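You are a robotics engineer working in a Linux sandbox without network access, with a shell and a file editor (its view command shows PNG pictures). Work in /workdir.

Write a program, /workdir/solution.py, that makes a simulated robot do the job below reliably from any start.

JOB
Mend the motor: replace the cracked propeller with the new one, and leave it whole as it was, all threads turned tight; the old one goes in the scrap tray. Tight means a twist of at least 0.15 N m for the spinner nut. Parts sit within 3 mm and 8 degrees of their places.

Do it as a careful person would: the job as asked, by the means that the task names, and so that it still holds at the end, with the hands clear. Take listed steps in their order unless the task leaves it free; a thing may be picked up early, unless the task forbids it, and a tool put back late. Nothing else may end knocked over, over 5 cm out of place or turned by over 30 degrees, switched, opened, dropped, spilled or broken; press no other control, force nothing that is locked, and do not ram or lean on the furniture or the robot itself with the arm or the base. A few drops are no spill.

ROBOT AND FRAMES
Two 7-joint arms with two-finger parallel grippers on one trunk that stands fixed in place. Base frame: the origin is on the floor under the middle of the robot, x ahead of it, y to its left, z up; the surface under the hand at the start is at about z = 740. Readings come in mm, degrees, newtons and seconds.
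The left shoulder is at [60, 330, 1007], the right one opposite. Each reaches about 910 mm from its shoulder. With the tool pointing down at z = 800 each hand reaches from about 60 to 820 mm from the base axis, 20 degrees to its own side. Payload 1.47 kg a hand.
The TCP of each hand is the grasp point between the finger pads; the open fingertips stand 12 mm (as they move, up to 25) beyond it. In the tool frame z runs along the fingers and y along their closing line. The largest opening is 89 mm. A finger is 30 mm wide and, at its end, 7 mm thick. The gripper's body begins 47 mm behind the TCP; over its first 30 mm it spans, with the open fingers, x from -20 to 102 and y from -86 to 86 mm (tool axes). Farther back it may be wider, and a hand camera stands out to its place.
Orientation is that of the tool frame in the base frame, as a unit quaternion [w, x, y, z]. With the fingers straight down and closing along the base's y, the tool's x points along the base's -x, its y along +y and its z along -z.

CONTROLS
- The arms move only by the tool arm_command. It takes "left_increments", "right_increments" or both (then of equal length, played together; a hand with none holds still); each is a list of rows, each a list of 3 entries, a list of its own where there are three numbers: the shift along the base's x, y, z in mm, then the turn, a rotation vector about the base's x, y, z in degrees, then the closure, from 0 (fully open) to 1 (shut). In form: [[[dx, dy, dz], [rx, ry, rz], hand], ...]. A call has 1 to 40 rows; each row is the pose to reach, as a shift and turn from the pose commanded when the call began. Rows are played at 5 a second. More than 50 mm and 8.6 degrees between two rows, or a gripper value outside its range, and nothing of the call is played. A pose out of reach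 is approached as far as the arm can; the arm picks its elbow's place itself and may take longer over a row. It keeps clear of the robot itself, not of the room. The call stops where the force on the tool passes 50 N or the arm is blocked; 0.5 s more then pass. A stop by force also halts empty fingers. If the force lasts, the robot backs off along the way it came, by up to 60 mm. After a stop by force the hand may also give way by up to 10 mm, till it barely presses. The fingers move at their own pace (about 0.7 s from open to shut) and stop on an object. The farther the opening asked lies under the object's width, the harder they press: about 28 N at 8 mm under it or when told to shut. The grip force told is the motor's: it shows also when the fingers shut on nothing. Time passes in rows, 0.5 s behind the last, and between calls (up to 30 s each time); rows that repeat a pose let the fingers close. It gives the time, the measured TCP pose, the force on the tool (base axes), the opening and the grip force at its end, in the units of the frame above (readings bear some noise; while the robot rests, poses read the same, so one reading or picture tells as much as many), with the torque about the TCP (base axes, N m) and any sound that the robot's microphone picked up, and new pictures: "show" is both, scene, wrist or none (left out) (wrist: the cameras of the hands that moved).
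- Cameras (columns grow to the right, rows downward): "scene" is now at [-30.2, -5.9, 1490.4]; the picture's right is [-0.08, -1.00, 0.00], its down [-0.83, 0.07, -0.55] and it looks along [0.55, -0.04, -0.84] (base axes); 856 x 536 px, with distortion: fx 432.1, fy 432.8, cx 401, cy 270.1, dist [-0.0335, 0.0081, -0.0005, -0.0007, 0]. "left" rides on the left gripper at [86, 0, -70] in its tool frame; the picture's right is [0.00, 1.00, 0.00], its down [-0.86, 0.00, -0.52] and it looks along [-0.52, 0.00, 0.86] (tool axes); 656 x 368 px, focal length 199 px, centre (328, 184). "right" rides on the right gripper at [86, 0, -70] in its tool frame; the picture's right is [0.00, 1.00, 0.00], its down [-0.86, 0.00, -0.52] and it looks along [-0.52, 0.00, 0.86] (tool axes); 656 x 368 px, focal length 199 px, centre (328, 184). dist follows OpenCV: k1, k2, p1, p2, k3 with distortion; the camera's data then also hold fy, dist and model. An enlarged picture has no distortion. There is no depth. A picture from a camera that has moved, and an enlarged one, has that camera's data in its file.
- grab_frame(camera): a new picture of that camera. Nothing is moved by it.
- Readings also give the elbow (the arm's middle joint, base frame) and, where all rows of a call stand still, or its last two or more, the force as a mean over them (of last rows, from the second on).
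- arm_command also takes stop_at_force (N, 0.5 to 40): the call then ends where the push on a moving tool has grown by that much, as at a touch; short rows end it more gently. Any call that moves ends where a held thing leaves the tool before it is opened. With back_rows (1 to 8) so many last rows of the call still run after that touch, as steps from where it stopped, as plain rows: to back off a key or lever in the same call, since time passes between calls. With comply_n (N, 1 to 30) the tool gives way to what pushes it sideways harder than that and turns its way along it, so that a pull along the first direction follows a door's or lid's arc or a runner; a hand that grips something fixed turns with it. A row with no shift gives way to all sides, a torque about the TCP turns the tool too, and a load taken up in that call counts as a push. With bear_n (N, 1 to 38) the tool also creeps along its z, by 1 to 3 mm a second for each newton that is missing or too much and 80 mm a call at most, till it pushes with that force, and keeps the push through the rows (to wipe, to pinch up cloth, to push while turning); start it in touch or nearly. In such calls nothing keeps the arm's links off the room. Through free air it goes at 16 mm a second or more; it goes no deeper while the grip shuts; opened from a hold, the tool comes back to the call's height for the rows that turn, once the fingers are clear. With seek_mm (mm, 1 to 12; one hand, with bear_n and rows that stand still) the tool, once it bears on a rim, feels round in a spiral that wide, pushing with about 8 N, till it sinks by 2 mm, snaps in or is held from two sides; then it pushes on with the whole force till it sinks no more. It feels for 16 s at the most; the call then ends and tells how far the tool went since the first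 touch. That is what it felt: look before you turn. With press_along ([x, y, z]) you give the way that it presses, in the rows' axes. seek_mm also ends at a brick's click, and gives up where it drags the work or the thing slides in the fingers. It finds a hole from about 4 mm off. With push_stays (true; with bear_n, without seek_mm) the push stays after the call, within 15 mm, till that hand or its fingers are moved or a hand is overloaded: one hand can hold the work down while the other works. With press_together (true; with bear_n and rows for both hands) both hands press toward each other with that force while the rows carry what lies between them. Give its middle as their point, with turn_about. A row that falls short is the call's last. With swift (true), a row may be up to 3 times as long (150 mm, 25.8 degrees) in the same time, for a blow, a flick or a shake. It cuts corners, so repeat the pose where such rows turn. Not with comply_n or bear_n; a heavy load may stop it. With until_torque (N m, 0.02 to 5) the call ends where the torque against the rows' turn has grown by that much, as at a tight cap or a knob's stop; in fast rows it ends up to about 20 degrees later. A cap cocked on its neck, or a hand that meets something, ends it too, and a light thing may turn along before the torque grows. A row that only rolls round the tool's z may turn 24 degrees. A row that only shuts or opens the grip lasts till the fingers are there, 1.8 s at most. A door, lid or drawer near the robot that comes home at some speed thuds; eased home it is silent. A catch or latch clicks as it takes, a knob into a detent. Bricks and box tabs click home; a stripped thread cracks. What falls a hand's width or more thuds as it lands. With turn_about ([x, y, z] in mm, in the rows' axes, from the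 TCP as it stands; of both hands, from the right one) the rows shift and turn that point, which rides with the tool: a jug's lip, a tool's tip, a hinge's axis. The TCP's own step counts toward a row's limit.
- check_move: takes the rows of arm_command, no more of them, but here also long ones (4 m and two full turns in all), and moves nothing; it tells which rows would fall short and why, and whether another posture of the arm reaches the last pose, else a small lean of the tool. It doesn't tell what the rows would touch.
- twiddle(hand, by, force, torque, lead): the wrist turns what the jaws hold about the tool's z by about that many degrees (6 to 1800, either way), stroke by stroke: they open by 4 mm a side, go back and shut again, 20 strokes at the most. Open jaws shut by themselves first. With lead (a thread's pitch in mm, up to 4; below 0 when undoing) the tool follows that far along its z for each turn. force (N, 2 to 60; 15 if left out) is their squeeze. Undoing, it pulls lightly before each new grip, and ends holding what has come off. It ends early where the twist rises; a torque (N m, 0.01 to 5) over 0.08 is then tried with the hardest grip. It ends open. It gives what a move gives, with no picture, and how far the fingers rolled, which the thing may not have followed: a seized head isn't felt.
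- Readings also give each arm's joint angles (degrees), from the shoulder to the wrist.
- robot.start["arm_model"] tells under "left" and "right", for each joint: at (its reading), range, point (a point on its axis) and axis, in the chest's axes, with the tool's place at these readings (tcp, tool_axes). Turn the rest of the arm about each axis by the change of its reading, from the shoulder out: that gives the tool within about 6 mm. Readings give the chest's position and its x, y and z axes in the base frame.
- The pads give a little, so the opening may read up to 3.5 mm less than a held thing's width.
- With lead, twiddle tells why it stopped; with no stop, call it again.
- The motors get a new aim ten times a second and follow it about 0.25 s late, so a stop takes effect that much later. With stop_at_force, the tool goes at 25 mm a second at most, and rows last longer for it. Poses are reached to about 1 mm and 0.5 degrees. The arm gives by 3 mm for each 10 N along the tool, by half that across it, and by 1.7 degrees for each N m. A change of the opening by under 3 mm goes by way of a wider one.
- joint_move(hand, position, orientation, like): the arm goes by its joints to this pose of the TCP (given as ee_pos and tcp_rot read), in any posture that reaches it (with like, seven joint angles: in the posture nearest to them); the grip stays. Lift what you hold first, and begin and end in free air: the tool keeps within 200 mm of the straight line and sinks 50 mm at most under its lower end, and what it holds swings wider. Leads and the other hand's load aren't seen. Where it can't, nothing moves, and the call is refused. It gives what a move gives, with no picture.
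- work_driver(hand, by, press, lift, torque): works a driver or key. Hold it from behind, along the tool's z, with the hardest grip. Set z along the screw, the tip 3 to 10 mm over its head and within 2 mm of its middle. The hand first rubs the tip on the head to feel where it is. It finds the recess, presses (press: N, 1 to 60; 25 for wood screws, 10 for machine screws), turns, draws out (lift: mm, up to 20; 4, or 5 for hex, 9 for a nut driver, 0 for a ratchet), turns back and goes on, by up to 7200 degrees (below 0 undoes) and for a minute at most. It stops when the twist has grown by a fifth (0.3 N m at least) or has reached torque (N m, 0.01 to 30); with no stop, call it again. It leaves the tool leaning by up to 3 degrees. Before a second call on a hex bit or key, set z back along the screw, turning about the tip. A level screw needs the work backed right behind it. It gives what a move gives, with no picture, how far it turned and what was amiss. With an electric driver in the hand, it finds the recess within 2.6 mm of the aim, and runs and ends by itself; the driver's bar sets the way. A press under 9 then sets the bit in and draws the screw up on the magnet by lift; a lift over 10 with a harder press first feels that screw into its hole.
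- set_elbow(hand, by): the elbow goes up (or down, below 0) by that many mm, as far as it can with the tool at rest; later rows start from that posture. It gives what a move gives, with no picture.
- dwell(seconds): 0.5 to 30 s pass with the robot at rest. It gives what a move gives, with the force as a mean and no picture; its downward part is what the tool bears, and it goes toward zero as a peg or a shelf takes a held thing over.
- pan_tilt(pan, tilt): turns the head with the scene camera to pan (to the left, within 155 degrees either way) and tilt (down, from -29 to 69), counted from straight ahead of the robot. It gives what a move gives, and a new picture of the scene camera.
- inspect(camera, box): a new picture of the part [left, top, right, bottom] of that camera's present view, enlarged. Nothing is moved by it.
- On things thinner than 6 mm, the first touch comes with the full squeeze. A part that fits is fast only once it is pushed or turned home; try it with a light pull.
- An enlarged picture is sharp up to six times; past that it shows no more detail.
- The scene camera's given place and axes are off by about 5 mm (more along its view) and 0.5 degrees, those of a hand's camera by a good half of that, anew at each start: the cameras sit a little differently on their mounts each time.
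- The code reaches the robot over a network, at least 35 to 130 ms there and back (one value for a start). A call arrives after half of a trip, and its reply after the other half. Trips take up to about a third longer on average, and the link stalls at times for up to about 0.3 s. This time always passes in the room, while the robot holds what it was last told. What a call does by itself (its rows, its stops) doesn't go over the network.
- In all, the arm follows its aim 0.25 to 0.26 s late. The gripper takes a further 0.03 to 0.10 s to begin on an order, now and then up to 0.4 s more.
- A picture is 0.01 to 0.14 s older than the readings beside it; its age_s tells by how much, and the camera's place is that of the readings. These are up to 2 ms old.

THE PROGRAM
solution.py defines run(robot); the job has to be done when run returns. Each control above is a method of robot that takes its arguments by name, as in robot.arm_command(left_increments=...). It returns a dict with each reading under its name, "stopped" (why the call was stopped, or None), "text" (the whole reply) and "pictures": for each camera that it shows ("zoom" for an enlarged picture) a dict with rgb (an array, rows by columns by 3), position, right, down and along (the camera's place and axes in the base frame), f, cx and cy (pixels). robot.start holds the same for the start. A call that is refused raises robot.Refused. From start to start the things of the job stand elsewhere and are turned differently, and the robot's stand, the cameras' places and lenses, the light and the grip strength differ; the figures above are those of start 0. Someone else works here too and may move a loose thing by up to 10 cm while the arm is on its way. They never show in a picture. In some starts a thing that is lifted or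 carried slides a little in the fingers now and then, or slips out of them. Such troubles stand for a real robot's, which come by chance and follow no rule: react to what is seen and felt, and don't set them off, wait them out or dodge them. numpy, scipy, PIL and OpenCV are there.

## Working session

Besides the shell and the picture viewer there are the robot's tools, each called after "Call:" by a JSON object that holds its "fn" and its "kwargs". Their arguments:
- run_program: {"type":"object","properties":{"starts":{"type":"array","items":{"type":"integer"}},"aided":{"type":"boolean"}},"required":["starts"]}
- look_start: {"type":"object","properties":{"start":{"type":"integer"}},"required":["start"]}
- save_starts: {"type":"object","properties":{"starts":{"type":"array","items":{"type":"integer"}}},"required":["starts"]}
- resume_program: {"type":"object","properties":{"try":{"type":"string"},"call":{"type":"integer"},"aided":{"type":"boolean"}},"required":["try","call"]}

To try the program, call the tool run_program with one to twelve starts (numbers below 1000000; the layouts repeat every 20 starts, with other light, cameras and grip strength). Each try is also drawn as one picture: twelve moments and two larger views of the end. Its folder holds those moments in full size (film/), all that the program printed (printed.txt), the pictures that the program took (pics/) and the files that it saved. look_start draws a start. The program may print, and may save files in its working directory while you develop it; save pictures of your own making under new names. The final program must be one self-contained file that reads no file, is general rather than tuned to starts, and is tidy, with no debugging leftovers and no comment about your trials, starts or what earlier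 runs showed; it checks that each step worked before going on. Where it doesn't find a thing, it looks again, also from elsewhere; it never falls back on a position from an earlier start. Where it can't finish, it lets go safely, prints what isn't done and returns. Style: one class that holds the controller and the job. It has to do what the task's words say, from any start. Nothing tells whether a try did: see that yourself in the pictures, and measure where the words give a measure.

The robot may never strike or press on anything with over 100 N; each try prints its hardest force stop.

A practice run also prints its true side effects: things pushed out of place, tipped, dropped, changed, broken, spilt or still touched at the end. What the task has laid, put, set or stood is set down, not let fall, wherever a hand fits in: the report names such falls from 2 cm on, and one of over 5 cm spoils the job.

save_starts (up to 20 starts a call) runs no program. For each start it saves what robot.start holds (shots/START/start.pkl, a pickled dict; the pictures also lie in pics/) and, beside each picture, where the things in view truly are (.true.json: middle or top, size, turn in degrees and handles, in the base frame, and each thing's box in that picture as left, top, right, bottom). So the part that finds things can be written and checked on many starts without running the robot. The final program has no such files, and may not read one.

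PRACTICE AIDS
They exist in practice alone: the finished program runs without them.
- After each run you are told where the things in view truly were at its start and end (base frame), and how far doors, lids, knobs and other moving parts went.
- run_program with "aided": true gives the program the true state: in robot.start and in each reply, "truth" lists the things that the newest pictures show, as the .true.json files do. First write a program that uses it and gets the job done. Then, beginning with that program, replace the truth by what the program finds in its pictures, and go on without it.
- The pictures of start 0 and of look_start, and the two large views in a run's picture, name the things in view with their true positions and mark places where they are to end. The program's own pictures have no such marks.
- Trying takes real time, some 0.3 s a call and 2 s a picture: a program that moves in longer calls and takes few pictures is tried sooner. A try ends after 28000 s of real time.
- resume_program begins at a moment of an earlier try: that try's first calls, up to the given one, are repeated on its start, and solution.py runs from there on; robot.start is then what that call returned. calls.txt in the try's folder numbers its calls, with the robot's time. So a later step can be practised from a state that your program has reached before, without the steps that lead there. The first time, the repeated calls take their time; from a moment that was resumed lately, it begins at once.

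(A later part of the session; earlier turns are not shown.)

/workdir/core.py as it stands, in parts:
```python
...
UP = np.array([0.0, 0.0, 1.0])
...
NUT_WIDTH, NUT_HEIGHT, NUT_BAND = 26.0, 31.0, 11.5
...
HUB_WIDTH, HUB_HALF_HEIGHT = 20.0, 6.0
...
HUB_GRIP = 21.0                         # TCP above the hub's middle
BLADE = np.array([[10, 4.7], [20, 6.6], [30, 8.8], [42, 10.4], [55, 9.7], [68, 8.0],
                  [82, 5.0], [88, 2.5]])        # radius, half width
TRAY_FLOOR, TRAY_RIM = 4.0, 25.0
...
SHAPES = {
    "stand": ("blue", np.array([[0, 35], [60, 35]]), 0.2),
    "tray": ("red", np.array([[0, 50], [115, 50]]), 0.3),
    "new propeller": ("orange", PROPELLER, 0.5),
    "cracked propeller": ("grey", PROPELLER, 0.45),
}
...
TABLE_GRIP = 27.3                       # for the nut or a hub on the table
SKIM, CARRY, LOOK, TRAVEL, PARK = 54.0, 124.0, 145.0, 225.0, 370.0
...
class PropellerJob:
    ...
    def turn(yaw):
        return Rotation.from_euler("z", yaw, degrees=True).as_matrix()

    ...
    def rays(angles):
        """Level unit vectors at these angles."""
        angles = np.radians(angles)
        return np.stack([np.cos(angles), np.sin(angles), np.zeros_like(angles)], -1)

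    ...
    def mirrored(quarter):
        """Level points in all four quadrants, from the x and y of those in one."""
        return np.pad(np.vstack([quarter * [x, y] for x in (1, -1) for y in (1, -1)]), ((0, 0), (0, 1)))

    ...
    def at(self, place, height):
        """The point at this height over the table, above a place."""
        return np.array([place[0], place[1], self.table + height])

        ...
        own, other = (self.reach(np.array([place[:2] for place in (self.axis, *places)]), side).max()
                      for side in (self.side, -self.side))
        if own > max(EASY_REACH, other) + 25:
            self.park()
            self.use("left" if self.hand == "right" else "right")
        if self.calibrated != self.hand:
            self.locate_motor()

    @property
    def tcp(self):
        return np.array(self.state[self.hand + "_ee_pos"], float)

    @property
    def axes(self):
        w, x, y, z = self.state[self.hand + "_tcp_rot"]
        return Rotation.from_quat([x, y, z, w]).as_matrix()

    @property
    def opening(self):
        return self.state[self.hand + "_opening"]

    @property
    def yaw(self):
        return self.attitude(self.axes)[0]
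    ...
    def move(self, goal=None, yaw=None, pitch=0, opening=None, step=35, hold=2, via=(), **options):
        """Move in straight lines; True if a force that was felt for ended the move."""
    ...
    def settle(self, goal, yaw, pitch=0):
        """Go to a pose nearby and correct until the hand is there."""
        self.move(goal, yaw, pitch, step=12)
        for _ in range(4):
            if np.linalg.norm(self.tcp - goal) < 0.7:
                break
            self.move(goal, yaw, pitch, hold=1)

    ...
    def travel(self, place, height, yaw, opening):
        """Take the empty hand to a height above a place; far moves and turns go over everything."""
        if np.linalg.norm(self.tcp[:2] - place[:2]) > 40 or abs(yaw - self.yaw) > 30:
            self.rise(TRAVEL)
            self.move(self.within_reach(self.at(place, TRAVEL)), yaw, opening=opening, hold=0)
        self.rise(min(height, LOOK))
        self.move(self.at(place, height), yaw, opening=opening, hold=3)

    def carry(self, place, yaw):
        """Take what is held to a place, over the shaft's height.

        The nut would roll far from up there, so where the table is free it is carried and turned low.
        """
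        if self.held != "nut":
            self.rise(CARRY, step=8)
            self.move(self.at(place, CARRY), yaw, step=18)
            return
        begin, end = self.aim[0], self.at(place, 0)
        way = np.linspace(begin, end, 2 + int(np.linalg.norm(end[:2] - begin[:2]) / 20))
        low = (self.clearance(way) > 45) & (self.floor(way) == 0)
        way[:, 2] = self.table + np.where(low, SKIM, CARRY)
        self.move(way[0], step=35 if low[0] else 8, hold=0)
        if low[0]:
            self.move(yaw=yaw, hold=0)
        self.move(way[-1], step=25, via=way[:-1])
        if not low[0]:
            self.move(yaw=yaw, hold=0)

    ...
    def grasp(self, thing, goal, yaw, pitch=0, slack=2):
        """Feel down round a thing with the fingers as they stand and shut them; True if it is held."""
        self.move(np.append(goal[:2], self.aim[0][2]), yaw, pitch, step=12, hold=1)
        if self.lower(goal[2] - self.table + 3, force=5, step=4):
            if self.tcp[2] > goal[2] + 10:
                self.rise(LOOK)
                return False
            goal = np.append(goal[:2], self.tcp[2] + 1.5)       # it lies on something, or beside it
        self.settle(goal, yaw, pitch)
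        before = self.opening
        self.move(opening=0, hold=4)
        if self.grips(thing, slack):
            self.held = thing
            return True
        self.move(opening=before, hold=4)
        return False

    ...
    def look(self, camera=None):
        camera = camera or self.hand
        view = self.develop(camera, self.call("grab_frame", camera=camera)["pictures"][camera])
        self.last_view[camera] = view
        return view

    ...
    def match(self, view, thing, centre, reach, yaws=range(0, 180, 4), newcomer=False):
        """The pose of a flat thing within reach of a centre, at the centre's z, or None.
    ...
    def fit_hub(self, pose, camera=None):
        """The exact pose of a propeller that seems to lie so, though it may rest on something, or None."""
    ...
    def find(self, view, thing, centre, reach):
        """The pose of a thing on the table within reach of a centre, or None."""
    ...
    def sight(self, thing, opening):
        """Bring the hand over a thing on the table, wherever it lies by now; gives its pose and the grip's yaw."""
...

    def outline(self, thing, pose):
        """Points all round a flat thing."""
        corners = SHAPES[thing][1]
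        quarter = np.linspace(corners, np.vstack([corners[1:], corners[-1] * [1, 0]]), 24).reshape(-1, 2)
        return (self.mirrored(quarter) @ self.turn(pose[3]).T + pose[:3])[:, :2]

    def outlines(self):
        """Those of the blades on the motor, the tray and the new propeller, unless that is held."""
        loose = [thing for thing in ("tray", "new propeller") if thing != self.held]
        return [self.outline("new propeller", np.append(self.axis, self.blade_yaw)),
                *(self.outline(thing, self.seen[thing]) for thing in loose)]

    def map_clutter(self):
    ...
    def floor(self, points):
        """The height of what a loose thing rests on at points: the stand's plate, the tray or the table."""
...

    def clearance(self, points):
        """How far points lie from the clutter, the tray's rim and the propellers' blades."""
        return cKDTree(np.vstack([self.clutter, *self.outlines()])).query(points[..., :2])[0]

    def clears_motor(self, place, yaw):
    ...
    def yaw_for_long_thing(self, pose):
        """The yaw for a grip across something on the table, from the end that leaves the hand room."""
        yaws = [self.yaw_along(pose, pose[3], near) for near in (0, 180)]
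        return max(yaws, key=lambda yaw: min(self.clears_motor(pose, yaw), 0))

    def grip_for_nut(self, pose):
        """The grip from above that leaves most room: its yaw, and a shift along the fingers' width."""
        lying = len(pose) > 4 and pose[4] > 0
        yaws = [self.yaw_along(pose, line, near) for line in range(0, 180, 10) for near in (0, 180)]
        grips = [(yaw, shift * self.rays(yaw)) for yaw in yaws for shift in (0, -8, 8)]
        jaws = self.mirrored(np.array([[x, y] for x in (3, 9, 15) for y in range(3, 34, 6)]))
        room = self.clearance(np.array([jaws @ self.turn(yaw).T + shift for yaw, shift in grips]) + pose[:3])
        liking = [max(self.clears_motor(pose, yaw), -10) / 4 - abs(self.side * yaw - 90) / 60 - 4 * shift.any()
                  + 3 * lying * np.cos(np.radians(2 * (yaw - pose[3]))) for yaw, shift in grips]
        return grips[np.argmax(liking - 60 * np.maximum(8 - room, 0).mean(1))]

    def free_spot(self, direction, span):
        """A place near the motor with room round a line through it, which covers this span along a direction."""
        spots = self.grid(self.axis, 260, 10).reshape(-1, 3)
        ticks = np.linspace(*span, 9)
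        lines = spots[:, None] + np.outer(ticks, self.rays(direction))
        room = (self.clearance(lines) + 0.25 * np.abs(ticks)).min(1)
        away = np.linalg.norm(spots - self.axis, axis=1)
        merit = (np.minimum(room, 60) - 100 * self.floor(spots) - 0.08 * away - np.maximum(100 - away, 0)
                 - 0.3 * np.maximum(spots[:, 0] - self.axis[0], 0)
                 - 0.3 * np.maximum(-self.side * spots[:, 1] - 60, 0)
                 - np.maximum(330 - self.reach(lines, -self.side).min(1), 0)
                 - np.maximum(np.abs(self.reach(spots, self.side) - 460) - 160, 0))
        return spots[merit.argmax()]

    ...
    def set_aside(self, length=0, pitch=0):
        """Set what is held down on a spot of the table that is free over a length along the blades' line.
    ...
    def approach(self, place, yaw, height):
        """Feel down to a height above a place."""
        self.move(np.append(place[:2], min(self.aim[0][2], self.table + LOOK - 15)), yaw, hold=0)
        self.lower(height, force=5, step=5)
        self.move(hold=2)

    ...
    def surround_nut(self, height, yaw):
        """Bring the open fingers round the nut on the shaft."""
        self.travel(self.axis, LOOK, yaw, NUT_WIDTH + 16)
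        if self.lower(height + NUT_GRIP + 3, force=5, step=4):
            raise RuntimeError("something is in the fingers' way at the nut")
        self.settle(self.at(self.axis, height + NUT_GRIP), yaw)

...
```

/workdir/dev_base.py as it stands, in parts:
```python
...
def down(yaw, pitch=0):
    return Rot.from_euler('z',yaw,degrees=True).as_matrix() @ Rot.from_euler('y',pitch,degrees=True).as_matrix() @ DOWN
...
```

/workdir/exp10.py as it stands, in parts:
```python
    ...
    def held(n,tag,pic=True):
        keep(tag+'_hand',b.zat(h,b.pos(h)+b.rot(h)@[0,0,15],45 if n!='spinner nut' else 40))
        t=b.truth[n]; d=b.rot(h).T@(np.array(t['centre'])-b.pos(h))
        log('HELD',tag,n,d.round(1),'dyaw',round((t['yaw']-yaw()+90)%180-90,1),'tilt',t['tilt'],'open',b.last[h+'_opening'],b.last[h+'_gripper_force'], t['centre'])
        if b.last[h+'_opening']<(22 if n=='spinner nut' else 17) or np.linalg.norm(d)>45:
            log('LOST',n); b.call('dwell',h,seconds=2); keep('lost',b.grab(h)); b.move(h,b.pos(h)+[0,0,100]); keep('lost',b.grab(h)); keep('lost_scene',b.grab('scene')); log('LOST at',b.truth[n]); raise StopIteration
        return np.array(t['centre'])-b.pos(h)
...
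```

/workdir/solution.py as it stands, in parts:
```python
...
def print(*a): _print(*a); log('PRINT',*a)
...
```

```bash
cd /workdir && sed -n 820,1200p core.py
```

```text
    def stand_nut_up(self, pose):
        """Take the lying nut slantwise from its tip's side, swing the hand over and set it down on its base.

        False if there is no room for that or the grip fails.
        """
        band = pose[:3] - (NUT_HEIGHT - NUT_BAND) / 2 * self.nut_axis(*pose[3:])
        yaw = self.yaw_along(pose, pose[3], pose[3] + 180)
        room = self.clearance(band + np.outer(np.arange(0, 101, 20), self.rays(pose[3]))).min()
        if np.cos(np.radians(yaw - pose[3])) > 0 or room < 30 or self.floor(band):
            return False
        goal = band + self.tool_axes(yaw, PICK_PITCH) @ [7, 0, -18]
        self.travel(goal, LOOK, yaw, NUT_WIDTH + 16)
        if not self.grasp("nut", goal, yaw, PICK_PITCH):
            return False
        self.move(self.at(goal, SKIM), yaw, hold=0)
        self.set_aside(pitch=STAND_PITCH)
        return True

    def fetch_nut(self, pose):
        """Take the nut from above in whatever way there is room for, and put it on a free spot."""
        yaw, shift = self.grip_for_nut(pose)
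        goal = self.at(pose[:3] - 4 * self.nut_axis(*pose[3:]) + shift, self.floor(pose) + TABLE_GRIP + 1)
        self.travel(goal, LOOK, yaw, NUT_WIDTH + 18)
        if self.grasp("nut", goal, yaw, slack=9):
            self.set_aside(length=200)
        else:
            fingers = goal + np.outer([-28, 28], self.rays(yaw + 90))
            self.clutter = np.vstack([self.clutter, fingers[:, :2]])

    def approach(self, place, yaw, height):
        """Feel down to a height above a place."""
        self.move(np.append(place[:2], min(self.aim[0][2], self.table + LOOK - 15)), yaw, hold=0)
        self.lower(height, force=5, step=5)
        self.move(hold=2)

    def pick_nut(self):
        """Pick the nut up from a free spot where it stands; from anywhere else it is first put on one."""
        for _ in range(6):
            pose, yaw = self.sight("nut", NUT_WIDTH + 18)
            if pose[4] or self.floor(pose) or self.grip_for_nut(pose)[1].any():
                if not (pose[4] and self.stand_nut_up(pose)):
                    self.fetch_nut(pose)
                continue
            self.approach(pose, yaw, TABLE_GRIP + 50)
            pose = self.fit_nut(pose)
            if pose is not None and not pose[4] and self.grasp("nut", self.at(pose, TABLE_GRIP), yaw):
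                return
        raise RuntimeError("the nut could not be picked up")

    def pick_propeller(self, thing):
        """Pick a propeller up by its hub, looking on the way down; one that lies askew is first laid flat."""
        for turn in range(6):
            pose, yaw = self.sight(thing, HUB_WIDTH + 11 + 2 * turn)
            for gap in (50, 15):
                if pose is not None:
                    self.approach(pose, yaw, pose[2] - self.table + HUB_GRIP + gap)
                    pose = self.fit_hub(pose)
            if pose is None:
                continue
            height = max(self.floor(pose) + TABLE_GRIP, pose[2] - self.table + HUB_GRIP - 8)
            if self.grasp(thing, self.at(pose, height), yaw, slack=5):
                if self.grips(thing):
                    return
                self.set_aside()
        raise RuntimeError("the %s could not be picked up" % thing)

    def surround_nut(self, height, yaw):
        """Bring the open fingers round the nut on the shaft."""
        self.travel(self.axis, LOOK, yaw, NUT_WIDTH + 16)
        if self.lower(height + NUT_GRIP + 3, force=5, step=4):
            raise RuntimeError("something is in the fingers' way at the nut")
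        self.settle(self.at(self.axis, height + NUT_GRIP), yaw)

    def unscrew_nut(self, height):
        """Turn the nut off its thread; ends holding it."""
        yaw = 30 if self.hand == "left" else -200
        self.seen["nut"] = np.append(self.axis, 0)
        self.surround_nut(height, yaw)
        for _ in range(5):
            stop = self.twiddle(-900, force=25, torque=0.5)
            if self.grips("nut"):
                self.held = "nut"
                return
            if "nothing" in stop:
                break
            self.settle(self.at(self.axis, min(self.tcp[2] - self.table, THREAD_START + NUT_GRIP)), yaw)
        raise RuntimeError("the nut did not come off in the fingers")

    def start_nut(self, yaw):
        """Feel the nut, just gripped on the table, on to the shaft's end; the fingers stay shut on it."""
        start = THREAD_START + self.tcp[2] - self.table
        self.carry(self.axis, yaw)
        if not self.grips("nut") or self.lower(start + 9, step=3):
            raise RuntimeError("the nut has slid in the fingers")
        for _ in range(2):
            self.settle(self.at(self.axis, start + 9), yaw)
            self.lower(start - 6, step=1)
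            self.move(bear_n=8, seek_mm=4)
            if self.tcp[2] < self.table + start + 3:
                self.seen["nut"], self.held = np.append(self.axis, 0), None
                return
            self.rise(start + 9, step=5)
        raise RuntimeError("the nut does not go on the shaft")

    def tighten_nut(self, yaw):
        """Turn the nut home; True once the wrist has felt it come tight."""
        for torque in (TIGHT, TIGHT, TIGHT, JUST_TIGHT):
            if "torque asked" in self.twiddle(1080, force=20, torque=torque):
                return True
            self.settle(self.at(self.axis, max(self.tcp[2] - self.table, NUT_SEAT + NUT_GRIP)), yaw)
        return False

    def thread_new_propeller(self):
        """Take the new propeller from the table and slide it down the shaft."""
        thing = "new propeller"
        self.pick_propeller(thing)
        yaw = self.yaw_along(self.axis, self.blade_yaw, self.yaw)
        home = HUB_SEAT + HUB_GRIP
        hover = SHAFT_TOP + HUB_HALF_HEIGHT + HUB_GRIP + 6
        self.carry(self.axis, yaw)
        self.move(self.at(self.axis, hover), yaw)
        for _ in range(3):
            for _ in range(4):
                hub = self.tcp - HUB_GRIP * UP
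                view = self.look_closely(hub + np.outer([-88, 88], self.rays(self.yaw)), 25)
                pose = self.match(view, thing, hub, 12, self.yaw + np.arange(-16, 17, 2))
                pose = None if pose is None else self.fit_blades(view, pose)
                if pose is None or abs(hub[2] - pose[2]) > 7:
                    raise RuntimeError("the new propeller sits askew in the fingers")
                miss, twist = self.axis[:2] - pose[:2], self.blade_angle(self.blade_yaw - pose[3])
                if np.linalg.norm(miss) < 0.6 and abs(twist) < 1.5:
                    break
                self.move(self.at(self.aim[0][:2] + miss, hover), self.yaw + twist)
            self.lower(home - 8)
            if self.tcp[2] > self.table + home + 1.2:
                self.move(bear_n=9, seek_mm=4)
            if self.tcp[2] < self.table + home + 8:
                self.release()
                return
            self.move(self.at(self.aim[0], hover), step=8)
        raise RuntimeError("the new propeller does not go on the shaft")

    def look_at_shaft(self, thing):
        """A view from above the shaft, and the pose of this propeller if it is on it."""
        self.travel(self.axis, LOOK, self.yaw_along(self.axis, self.blade_yaw), HUB_WIDTH + 14)
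        view = self.look()
        return view, self.match(view, thing, self.at(self.axis, HUB_SEAT), 8)

    def new_propeller_error(self):
        """How far the new propeller stands above its seat and is turned, or None if it is not on the shaft."""
        view, pose = self.look_at_shaft("new propeller")
        pose = None if pose is None else self.fit_blades(view, pose)
        if pose is None or np.linalg.norm(pose[:2] - self.axis[:2]) > 3:
            return None
        return pose[2] - self.table - HUB_SEAT, self.blade_angle(pose[3] - self.blade_yaw)

    # ------------------------------------------------------------------ the steps

    def survey(self):
        """Clear the view, find the things and take the hand that reaches them best."""
        for hand in ("left", "right"):
            self.use(hand)
            self.park()
        self.search_table(["stand", "tray", "new propeller"])
        self.background = self.last_view["scene"]
        places = np.array(list(self.seen.values()))
        self.use("left" if self.reach(places, 1).max() < self.reach(places, -1).max() else "right")

    def view_stand(self):
        """The stand's rough pose, and enlarged views of it from several sides."""
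        self.travel(self.seen["stand"], TRAVEL, self.side * 90, FULL_OPENING)
        first = self.look()
        plate = self.find(first, "stand", self.seen["stand"], 60)
        if plate is None:
            self.park()
            self.search_table(["stand"])
            raise RuntimeError("the hand's camera did not see the stand")
        lens, ahead = first["axes"].T @ (first["position"] - first["tcp"]), first["axes"].T @ first["along"]
        views = []
        for yaw, pitch, distance, aside in STAND_VIEWS:
            sight = Rotation.from_euler("y", aside, degrees=True).apply(ahead)
            place = plate[:3] - self.tool_axes(self.side * yaw, pitch) @ (distance * sight + lens)
            place[2] = max(place[2], self.table + 135)
            self.move(self.within_reach(place), self.side * yaw, pitch, hold=3)
            views.append(self.look_closely(SCREWS @ self.turn(plate[3]).T + plate[:3], 30))
        self.move(self.at(plate, TRAVEL), self.yaw, hold=0)
        return plate, views

    def locate_motor(self):
        """Find the shaft, and with it the hand camera's true place, from the plate's screws."""
        self.mount, self.shift[self.hand], self.calibrated = np.zeros(6), np.zeros(3), None
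        plate, views = self.view_stand()
        sightings = [(view, *screw) for view in views for screw in self.find_screws(view, plate)]
        if len(sightings) < 12:
            raise RuntimeError("too few of the stand's screws are seen")

        def misfit(trial):
            screws = SCREWS @ self.turn(trial[9]).T + trial[6:9]
            return np.concatenate([(self.project(self.remount(view, trial[:6]), screws[number]) - pixel)
                                   * 2500 / view["f"] for view, number, pixel in sightings]
                                  + [trial[:3] / 4, trial[3:6] / 0.4])

        fit = least_squares(misfit, np.append(np.zeros(6), plate), loss="soft_l1")
        if np.median(np.abs(fit.fun)) > 3:
            raise RuntimeError("the views of the stand do not agree")
        self.mount, plate = fit.x[:6], fit.x[6:]
        ends = [plate[:3] + way * SHAFT_OFFSET * self.rays(plate[3]) for way in (1, -1)]
        bell = BELL_RADIUS * self.rays(np.arange(0, 360, 5)[None]) + (BELL_TOP - PLATE_TOP) * UP
        shaft = max(ends, key=lambda end: sum(
            self.colours(self.sample(self.remount(view, self.mount), end + bell))["red"].sum() for view in views))
        # The camera rides on the tool, so what its given places do not turn with the tool is an error of theirs.
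        rows = [np.c_[view["axes"], np.eye(3)] for view in views] + [np.c_[np.zeros((3, 3)), np.eye(3) / 4]]
        gaps = [view["position"] - view["tcp"] for view in views] + [np.zeros(3)]
        self.shift[self.hand] = np.linalg.lstsq(np.vstack(rows), np.concatenate(gaps), rcond=None)[0][3:]
        self.axis, self.blade_yaw = shaft - self.shift[self.hand], plate[3]
        if self.clutter is None:
            self.table = self.axis[2] - PLATE_TOP
            error = (self.seen["stand"][:3] - plate[:3]) * [1, 1, 0]
            self.shift["scene"] += error
            self.background["position"] -= error
            for pose in self.seen.values():
                pose[:3] -= error
            self.map_clutter()
        self.calibrated = self.hand

    def remove_nut(self):
        self.choose_hand()
        height = self.feel_nut()
        if "nut" not in self.seen:
            if height is None or abs(height - NUT_SEAT) > 2.5:
                self.calibrated = self.clutter = None
                raise RuntimeError("the nut is not felt where it is seen")
            self.table, height = self.table + height - NUT_SEAT, NUT_SEAT
        if height is None:
            self.pick_nut()
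        else:
            self.unscrew_nut(height)
        self.set_aside()

    def scrap_old_propeller(self):
        thing = "cracked propeller"
        self.choose_hand(self.seen["tray"])
        _, pose = self.look_at_shaft(thing)
        if pose is not None:
            yaw = self.yaw_along(self.axis, pose[3], self.yaw)
            if not self.grasp(thing, self.at(self.axis, HUB_SEAT + HUB_GRIP), yaw):
                raise RuntimeError("the cracked propeller is not gripped")
        elif thing in self.seen:
            self.pick_propeller(thing)
        else:
            raise RuntimeError("the cracked propeller is not seen on the shaft")
        for _ in range(4):
            guess = self.seen["tray"]
            self.carry(guess, self.yaw_along(guess, guess[3]))
            tray = self.find(self.look(), "tray", guess, 130)
            if tray is None:
                self.set_aside()
                self.park()
                self.search_table(["tray"])
                raise RuntimeError("the tray was not where it had been")
            self.seen["tray"] = tray
            if np.linalg.norm(tray[:2] - guess[:2]) < 10 and abs(self.blade_angle(tray[3] - guess[3])) < 9:
                break
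        rest = TRAY_FLOOR + TABLE_GRIP
        self.move(self.at(self.aim[0], TRAY_RIM + rest + 5), step=18, hold=1)
        self.lower(rest - 12, force=7)
        if self.tcp[2] > self.table + rest + 10:
            raise RuntimeError("the cracked propeller does not reach the tray's floor")
        self.release()
        self.move(hold=2)
        view = self.look()
        tray = self.find(view, "tray", tray, 130)
        if tray is None or self.match(view, thing, self.at(tray, TRAY_FLOOR + HUB_HALF_HEIGHT), 28) is None:
            raise RuntimeError("the cracked propeller is not seen in the tray")

    def fit_new_propeller(self):
        self.choose_hand(self.seen["new propeller"])
        for _ in range(5):
            error = self.new_propeller_error()
            if error is None:
                self.thread_new_propeller()
                continue
            lift, twist = error
            if lift < 2 and abs(twist) < 3:
                return
            yaw = self.yaw_along(self.axis, self.blade_yaw + twist, self.yaw)
            if self.grasp("new propeller", self.at(self.axis, HUB_SEAT + max(lift, 0) + HUB_GRIP), yaw):
                self.move(self.aim[0], yaw - twist)
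                self.move(bear_n=6)
                self.release()
        raise RuntimeError("the new propeller does not sit straight")

    def refit_nut(self):
        self.choose_hand()
        height = self.feel_nut()
        if height is None:
            self.fit_new_propeller()
            self.pick_nut()
        yaw = 200 if self.hand == "left" else -40
        if height is None:
            self.start_nut(yaw)
        else:
            self.surround_nut(height, yaw)
        tight = self.tighten_nut(yaw)
        self.move(opening=NUT_WIDTH + 14)
        height, error = self.feel_nut(), self.new_propeller_error()
        if not tight or height is None or height > NUT_SEAT + 0.8:
            fault = "the nut did not come home tight"
        elif error is None or abs(error[1]) > 6:
            fault = "the new propeller has turned"
        else:
            return
        self.remove_nut()
        raise RuntimeError(fault)

    # ------------------------------------------------------------------ the job

    def clear_hand(self):
        """After a setback: set down what is held, open the fingers and withdraw."""
        try:
            if self.held:
                self.set_aside()
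            self.move(opening=min(FULL_OPENING, max(self.opening + 10, 40)), hold=3)
            self.park()
        except (RuntimeError, self.robot.Refused) as trouble:
            print("While letting go:", trouble)

    def attempt(self, step):
        for _ in range(8):
            try:
                step()
                return True
            except (RuntimeError, self.robot.Refused) as trouble:
                print("Setback:", trouble)
                self.clear_hand()
        return False

    def run(self):
        steps = [("finding the things", self.survey),
                 ("locating the motor", self.locate_motor),
                 ("taking the nut off", self.remove_nut),
                 ("scrapping the cracked propeller", self.scrap_old_propeller),
                 ("fitting the new propeller", self.fit_new_propeller),
                 ("screwing the nut on tight", self.refit_nut)]
        while steps and self.attempt(steps[0][1]):
            steps.pop(0)
        self.attempt(self.park)
        print("Not done: " + "; ".join(name for name, _ in steps) if steps else "The motor is mended.")


def run(robot):
    PropellerJob(robot).run()
```

```bash
cd /workdir && cat build.py dev_wrap.py drops.py ev.sh short.sh && ls runs | tail -8 && cp core.py tmp/core_v5.py
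```

```text
import sys
src=open('core.py').read()
def rep(a,b):
    global src
    assert a in src,a; src=src.replace(a,b)
rep("        return best[1]","        self.score=best[0]; return best[1]")
rep("        for score, pose in sorted(fits","        self.score=fits[0][0]; self.other=fits[1][0]; self.kn=[]\n        for score, pose in sorted(fits")
rep("        return early @ late >","        self.kn.append(round(float(early@late/(np.linalg.norm(early)*np.linalg.norm(late)+1e-9)),2))\n        return early @ late >")
rep("        return pose if np.median","        self.fit=(np.median(np.abs(fit.fun)),fit.x[4],clear.mean())\n        return pose if np.median")
rep('        return pose if score > 0.4 else','        self.score=score\n        return pose if score > 0.4 else')
open('solution.py','w').write(src+open('dev_wrap.py').read()+''.join(open(f).read() for f in sys.argv[1:]))


import pickle, time
LOG=open('log.txt','w')
np.set_printoptions(suppress=True,linewidth=200,precision=2)
def log(*a): _print(*a,file=LOG,flush=True)
_print=print
def print(*a): _print(*a); log('PRINT',*a)
NAMES={'nut':'spinner nut','tray':'scrap tray','stand':'spinner nut'}
class Dev(PropellerJob):
    n=0; k=0; truth={}; tag=''
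    def call(s,control,**a):
        s.k+=1
        try: r=super().call(control,**a)
        except s.robot.Refused as e: log('REFUSED',control,e); raise
        for o in r.get('truth') or []: s.truth[o['name']]=o
        if control in('grab_frame','inspect'): return r
        h=s.hand; y,t=s.attitude(s.axes)
        ex=[l[:420] for l in r['text'].split('\n') if l and not l.startswith(('left_','right_','t:','chest','head pan','truth')) and 'joints allow' not in l]
        log('#%d'%s.k,control if control!='arm_command' else 'mv',{k:v for k,v in a.items() if 'incr' not in k and k not in('hand','position','orientation','like')} or '',h[0],r.get('t'),s.tcp,'y%.1f'%y,t[:2].round(1),'F',r.get(h+'_wrist_force'),'Tz',r.get(h+'_torque',[0]*3)[2],'o',s.opening,r.get(h+'_gripper_force'),'j7',s.state[h+'_joint angles'][6],ex or '')
        return r
    def develop(s,cam,p):
        s.n+=1; q=dict(p); q['png']=cv2.imencode('.png',q.pop('rgb')[:,:,::-1])[1]
        q.update(truth={o['name']:o for o in s.state.get('truth') or []},hand=s.hand,cam=cam,tcp=s.tcp,R=s.axes,mount=s.mount,shift=s.shift[cam].copy(),white=None if cam not in s.white else s.white[cam].copy(),opening=s.opening)
        pickle.dump(q,open('d%03d_%s.pkl'%(s.n,s.tag+('_scene' if cam=='scene' else '')),'wb'))
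        log('  pic',s.n,cam,p['rgb'].shape[:2],p['f'])
        return super().develop(cam,p)
    def cmp(s,what,thing,q):
        t=s.truth.get(NAMES.get(thing,thing))
        log('  SEE',what,thing,q,'%.2f'%getattr(s,'score',0),'' if t is None else ('truth',t['centre'],t['yaw'],t['tilt']),'' if t is None or q is None else 'ERR %s %.1f'%((q[:3]-t['centre']).round(1),s.blade_angle(q[3]-t['yaw']))); return q
    def match(s,v,thing,*a,**k): return s.cmp('match',thing,super().match(v,thing,*a,**k))
    def fit_blades(s,v,p): q=s.cmp('fit','new propeller',super().fit_blades(v,p)); log('     q',np.array(getattr(s,'fit',0))); return q
    def fit_nut(s,*a): q=super().fit_nut(*a); return s.cmp('fit(%s lie %.2f kn %s at %s)'%(''.join(x[0] for x in a[1:]),s.other,s.kn,np.round(a[0][:2])),'nut',q)
    def fit_hub(s,*a): q=super().fit_hub(*a); return s.cmp('hub','cracked propeller' if 'scrap' in s.tag else 'new propeller',q)
    def attempt(s,step):
        s.tag=step.__name__; log('STEP',s.tag); ok=super().attempt(step)
        return ok
    def locate_motor(s):
        super().locate_motor(); log('AXIS',s.hand,s.axis,s.blade_yaw,s.table,s.mount,s.shift[s.hand],s.shift['scene'])
def run(robot):
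    j=Dev(robot); j.run(); j.call('grab_frame',camera='scene')
    log('END',[(n,t['centre'],t['yaw'],t['tilt']) for n,t in j.truth.items() if n in('spinner nut','new propeller','cracked propeller','scrap tray')])

class Dropper(Dev):
    """injects: drops (open the fingers in mid-carry) and slides (regrip the standing nut higher up)"""
    rng=None
    def call(s,control,**a):
        key=s.hand+'_increments'
        if s.rng is None:
            s.rng=np.random.default_rng(int(abs(s.state['left_ee_pos'][0]*1000+s.robot.start['pictures']['scene']['position'][0]*1000)))
            s.todo=dict(PLAN)
        if control=='arm_command' and s.held and len(a)==1:
            rows=a[key]; shift=np.array(rows[-1][0]); level=abs(s.attitude(s.axes)[1]).max()<10
            if s.held=='nut' and s.todo.get('slide',0)>0 and level and s.tcp[2]<769 and shift[2]>20 and len(rows)<20 and s.tag=='refit_nut':
                s.todo['slide']-=1; d=float(s.rng.choice([4,7,10,13,15])); z=[0,0,0]
                a[key]=[[z,z,0.62]]*4+[[[0,0,d],z,0.62]]*4+[[[0,0,d],z,1.0]]*5+[r for r in rows if r[0][2]>d]
                r=super().call(control,**a); log('DROP slide',d); return r
            if s.todo.get(s.held,0)>0 and np.linalg.norm(shift[:2])>15 and s.rng.random()<PROB and level and len(rows)>3:
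                k=int(s.rng.integers(2,min(len(rows),28)))
                if np.abs(rows[k-1][1][:2]).max()<10 and s.tcp[2]+rows[k-1][0][2]>LOW and (s.held=='nut' or np.linalg.norm((s.tcp+rows[k-1][0]-s.axis)[:2])>25):
                    s.todo[s.held]-=1; p=rows[k-1]
                    a[key]=rows[:k]+[[p[0],p[1],0.5]]*6+[[p[0],p[1],1.0]]*6
                    r=super().call(control,**a); r['stopped']='dropped'; log('DROP',s.held,s.tcp,'axis',s.axis[:2].round()); return r
        return super().call(control,**a)
PLAN={'new propeller':2,'cracked propeller':2}; PROB=0.85; LOW=800
def run(robot):
    j=Dropper(robot); j.run(); j.call('grab_frame',camera='scene')
    log('END',[(n,t['centre'],t['yaw'],t['tilt']) for n,t in j.truth.items() if n in('spinner nut','new propeller','cracked propeller','scrap tray')])
#!/bin/bash
grep -E "DROP|PRINT|SEE fit\(|AXIS|joint_move|pan_tilt${2:+|$2}" runs/$1/log.txt | sed -E "s/  SEE //; s/'truth', //; s/ +/ /g; s/\.0([],])/\1/g; s/ F .* o / o /" | cut -c1-${3:-150}
#!/bin/bash
grep -v " pic " | sed -E "s/ +/ /g; s/'truth', //; s/\.0([],])/\1/g; s/stopped in row ([0-9]+) \((right|left) hand\): the force on the tool changed by as much as was asked.*/FORCE/; s/ Tz [-0-9.]+//; s/ j7 [-0-9.]+//; s/'stop_at_force'/sf/" | cut -c1-${1:-170}
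027_start266
027_start267
027_start270
027_start272
027_start273
027_start274
027_start275
027_start276
```

```bash
cd /workdir && python3 - <<'EOF'
src=open('core.py').read()
def rep(a,b,n=1):
    global src
    assert src.count(a)==n,(src.count(a),a); src=src.replace(a,b)

rep('''    @property
    def yaw(self):
''','''    @property
    def push(self):
        """How hard the hand presses down."""
        return self.state[self.hand + "_wrist_force"][2]

    @property
    def yaw(self):
''')
rep('''        """Go to a pose nearby and correct until the hand is there."""''','''        """Go to a pose nearby and correct until the hand is there or rests on something."""''')
rep('''            if np.linalg.norm(self.tcp - goal) < 0.7:''','''            if np.linalg.norm(self.tcp - goal) < 0.7 or self.push > 5:''')
rep('''        self.settle(goal, yaw, pitch)
        before = self.opening
''','''        self.settle(goal, yaw, pitch)
        if self.push > 5:                                       # the fingertips advance as they shut
            self.move(self.aim[0] + (0.3 * self.push + 1.5) * UP)
        before = self.opening
''')
rep('''    def outline(self, thing, pose):
        """Points all round a flat thing."""
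        corners = SHAPES[thing][1]
''','''    def outline(self, thing, pose):
        """Points all round a thing."""
        if thing == "nut":
            return (pose[:3] + NUT_WIDTH / 2 * self.rays(np.arange(0, 360, 20)))[:, :2]
        corners = SHAPES[thing][1]
''')
rep('''    def outlines(self):
        """Those of the blades on the motor, the tray and the new propeller, unless that is held."""
        loose = [thing for thing in ("tray", "new propeller") if thing != self.held]
        return [self.outline("new propeller", np.append(self.axis, self.blade_yaw)),
                *(self.outline(thing, self.seen[thing]) for thing in loose)]
''','''    def outlines(self, but=None):
        """Those of the blades on the motor, the tray and the loose parts, but for one."""
        loose = [thing for thing in ("tray", "new propeller", "nut") if thing in self.seen and thing != but]
        return [self.outline("new propeller", np.append(self.axis, self.blade_yaw)),
                *(self.outline(thing, self.seen[thing]) for thing in loose)]
''')
rep('''    def clearance(self, points):
        """How far points lie from the clutter, the tray's rim and the propellers' blades."""
        return cKDTree(np.vstack([self.clutter, *self.outlines()])).query(points[..., :2])[0]
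''','''    def clearance(self, points, thing):
        """How far points lie from the clutter, the tray's rim and all parts but this thing."""
        return cKDTree(np.vstack([self.clutter, *self.outlines(but=thing)])).query(points[..., :2])[0]

    def lies_in_tray(self, pose):
        """True if both tips of a propeller are over the tray's floor."""
        return (self.floor(pose[:3] + np.outer(BLADE[-1, 0] * np.array([-1, 1]), self.rays(pose[3]))) == TRAY_FLOOR).all()
''')
rep('''(self.clearance(way) > 45)''','''(self.clearance(way, "nut") > 45)''')
rep('''self.clearance(np.array([jaws @ self.turn(yaw).T + shift for yaw, shift in grips]) + pose[:3])''','''self.clearance(np.array([jaws @ self.turn(yaw).T + shift for yaw, shift in grips]) + pose[:3], "nut")''')
rep('''(self.clearance(lines) + 0.25''','''(self.clearance(lines, self.held) + 0.25''')
rep('''self.rays(pose[3]))).min()''','''self.rays(pose[3])), "nut").min()''')

a=src.index('    def pick_propeller(self, thing):'); b=src.index('    def surround_nut(')
src=src[:a]+'''    def fetch_propeller(self, thing, pose):
        """Take a propeller by a blade, if the fingers have room there, and lay it on a free spot."""
        places = pose[:3] + np.outer([42, -42, 60, -60], self.rays(pose[3]))
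        jaws = self.mirrored(np.array([[x, y] for x in (3, 9, 15) for y in (3, 9, 15, 21)]))
        jaws = places[:, None] + jaws @ self.turn(pose[3]).T
        room = np.minimum(self.clearance(jaws, thing).min(1), 15) - np.ptp(self.floor(jaws), axis=1)
        if room.max() < 5:
            return
        place = places[room.argmax()]
        yaw = self.yaw_for_long_thing(np.append(place, pose[3]))
        self.travel(place, LOOK, yaw, HUB_WIDTH + 14)
        if self.grasp(thing, self.at(place, self.floor(place) + TABLE_GRIP), yaw, slack=6):
            self.set_aside(length=300)

    def pick_propeller(self, thing):
        """Pick a propeller up by its hub, looking on the way down; True if it is held.

        Where that fails twice, the propeller is first taken to a free spot.
        """
        tried = []
        for _ in range(7):
            pose, yaw = self.sight(thing, HUB_WIDTH + 11 + 4 * len(tried))
            tried = [place for place in tried if np.linalg.norm(place - pose[:2]) < 25] + [pose[:2]]
            if len(tried) > 2:
                self.fetch_propeller(thing, pose)
                tried = []
                continue
            for gap in (50, 15):
                if pose is not None:
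                    self.approach(pose, yaw, pose[2] - self.table + HUB_GRIP + gap)
                    pose = self.fit_hub(pose)
            if pose is not None:
                height = max(self.floor(pose) + TABLE_GRIP, pose[2] - self.table + HUB_GRIP - 8)
                if self.grasp(thing, self.at(pose, height), yaw):
                    return True
        return False

'''+src[b:]
rep('''        thing = "new propeller"
        self.pick_propeller(thing)
''','''        thing = "new propeller"
        if not self.pick_propeller(thing):
            raise RuntimeError("the new propeller could not be picked up")
''')
rep('''        elif thing in self.seen:
            self.pick_propeller(thing)
        else:
            raise RuntimeError("the cracked propeller is not seen on the shaft")
''','''        elif thing not in self.seen:
            raise RuntimeError("the cracked propeller is not seen on the shaft")
        elif not self.pick_propeller(thing):
            if not self.lies_in_tray(self.seen[thing]):
                raise RuntimeError("the cracked propeller could not be picked up")
            print("The cracked propeller fell into the tray, and lies where the fingers do not get at it.")
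            return
''')
rep('''        view = self.look()
        tray = self.find(view, "tray", tray, 130)
        if tray is None or self.match(view, thing, self.at(tray, TRAY_FLOOR + HUB_HALF_HEIGHT), 28) is None:
''','''        view = self.look()
        tray = self.find(view, "tray", tray, 130)
        if tray is None or self.match(view, thing, self.at(tray, TRAY_FLOOR + HUB_HALF_HEIGHT), 28) is None:
''')
open('core.py','w').write(src)
EOF
python3 build.py drops.py && python3 -c "import ast;ast.parse(open('solution.py').read())" && for s in 263 266 272; do echo "== $s"; ./ev.sh 027_start$s "STEP" 140 | grep -v "SEE\|joint_move\|fit(" | head -14; done; ls runs | grep 027
```

```text
== 263
STEP survey
STEP locate_motor
AXIS left [514.66 -20.09 747.74] 89.99990360759872 739.5371405544793 [-0.61 2.32 -2.62 -0.21 0.33 0.13] [-0.53 0.28 0.49] [ 1.87 -6.99 0. ]
STEP remove_nut
STEP scrap_old_propeller
AXIS right [514.71 -20.07 747.69] 90.09629334597194 739.8 [-1.81 -2.23 -0.37 -0.13 0.33 -0.38] [-0.05 -0.81 -0.14] [ 1.87 -6.99 0. ]
STEP fit_new_propeller
AXIS left [514.78 -20.19 748.11] 89.94274470733991 739.8 [-0.57 2.9 -2.8 -0.1 0.3 0.2 ] [-0.61 0.28 0.45] [ 1.87 -6.99 0. ]
DROP new propeller [591.7 76.4 864.3] axis [515. -20.]
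PRINT Setback: the new propeller slipped out of the fingers
DROP new propeller [557.2 32.1 864.4] axis [515. -20.]
PRINT Setback: the new propeller slipped out of the fingers
PRINT Setback: the arm stopped short: stopped in row 2 (left hand): the force on the tool passed its limit at 50 N (the readings are from af
STEP refit_nut
== 266
STEP survey
STEP locate_motor
AXIS left [514.96 30.53 748.31] 89.94305352723426 740.1119552332301 [ 2.68 -0.06 1.7 0.06 0.06 0.22] [-0.47 -0.49 0.4 ] [-4.1 1.95 0. ]
STEP remove_nut
PRINT Setback: the nut slipped out of the fingers
STEP scrap_old_propeller
DROP cracked propeller [501.8 -57. 862.6] axis [515. 31.]
PRINT Setback: the cracked propeller slipped out of the fingers
DROP cracked propeller [ 491.9 -112.5 864. ] axis [515. 31.]
PRINT Setback: the cracked propeller slipped out of the fingers
PRINT Setback: the cracked propeller could not be picked up
PRINT Setback: the cracked propeller could not be picked up
PRINT Setback: the cracked propeller could not be picked up
PRINT Setback: the cracked propeller could not be picked up
== 272
STEP survey
STEP locate_motor
AXIS right [414.76 -69.49 747.69] 89.9460839352589 739.485922541245 [ 1.05 -0.51 1.59 0.21 -0.17 0.26] [-0.2 -1.04 -0.07] [-10.57 7.33 0. ]
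STEP remove_nut
STEP scrap_old_propeller
DROP cracked propeller [ 402.1 -148.2 864.6] axis [415. -69.]
PRINT Setback: the cracked propeller slipped out of the fingers
DROP cracked propeller [338.4 -97.5 860.6] axis [415. -69.]
PRINT Setback: the cracked propeller slipped out of the fingers
#138 pan_tilt {'pan': 0, 'tilt': 55} r 398.7 [ 330.3 -580.1 1110.1] y-130.1 [-0.3 0.1] o 88.6 0.0 j7 -91.9 
#141 pan_tilt {'pan': 25, 'tilt': 55} r 403.0 [ 330.3 -580.1 1110.2] y-130.1 [-0.3 0.1] o 88.6 0.1 j7 -91.9 
#144 pan_tilt {'pan': -25, 'tilt': 55} r 407.0 [ 330.3 -580.1 1110.2] y-130.1 [-0.3 0.1] o 88.6 0.1 j7 -91.9 
PRINT Setback: not found: cracked propeller
#175 pan_tilt {'pan': 0, 'tilt': 55} r 455.6 [ 329.9 -579.9 1109.9] y-130.3 [ 0.1 -0.2] o 88.0 0.0 j7 -91.4 
027_start262
027_start263
027_start264
027_start265
027_start266
027_start267
027_start270
027_start272
027_start273
027_start274
027_start275
027_start276
```

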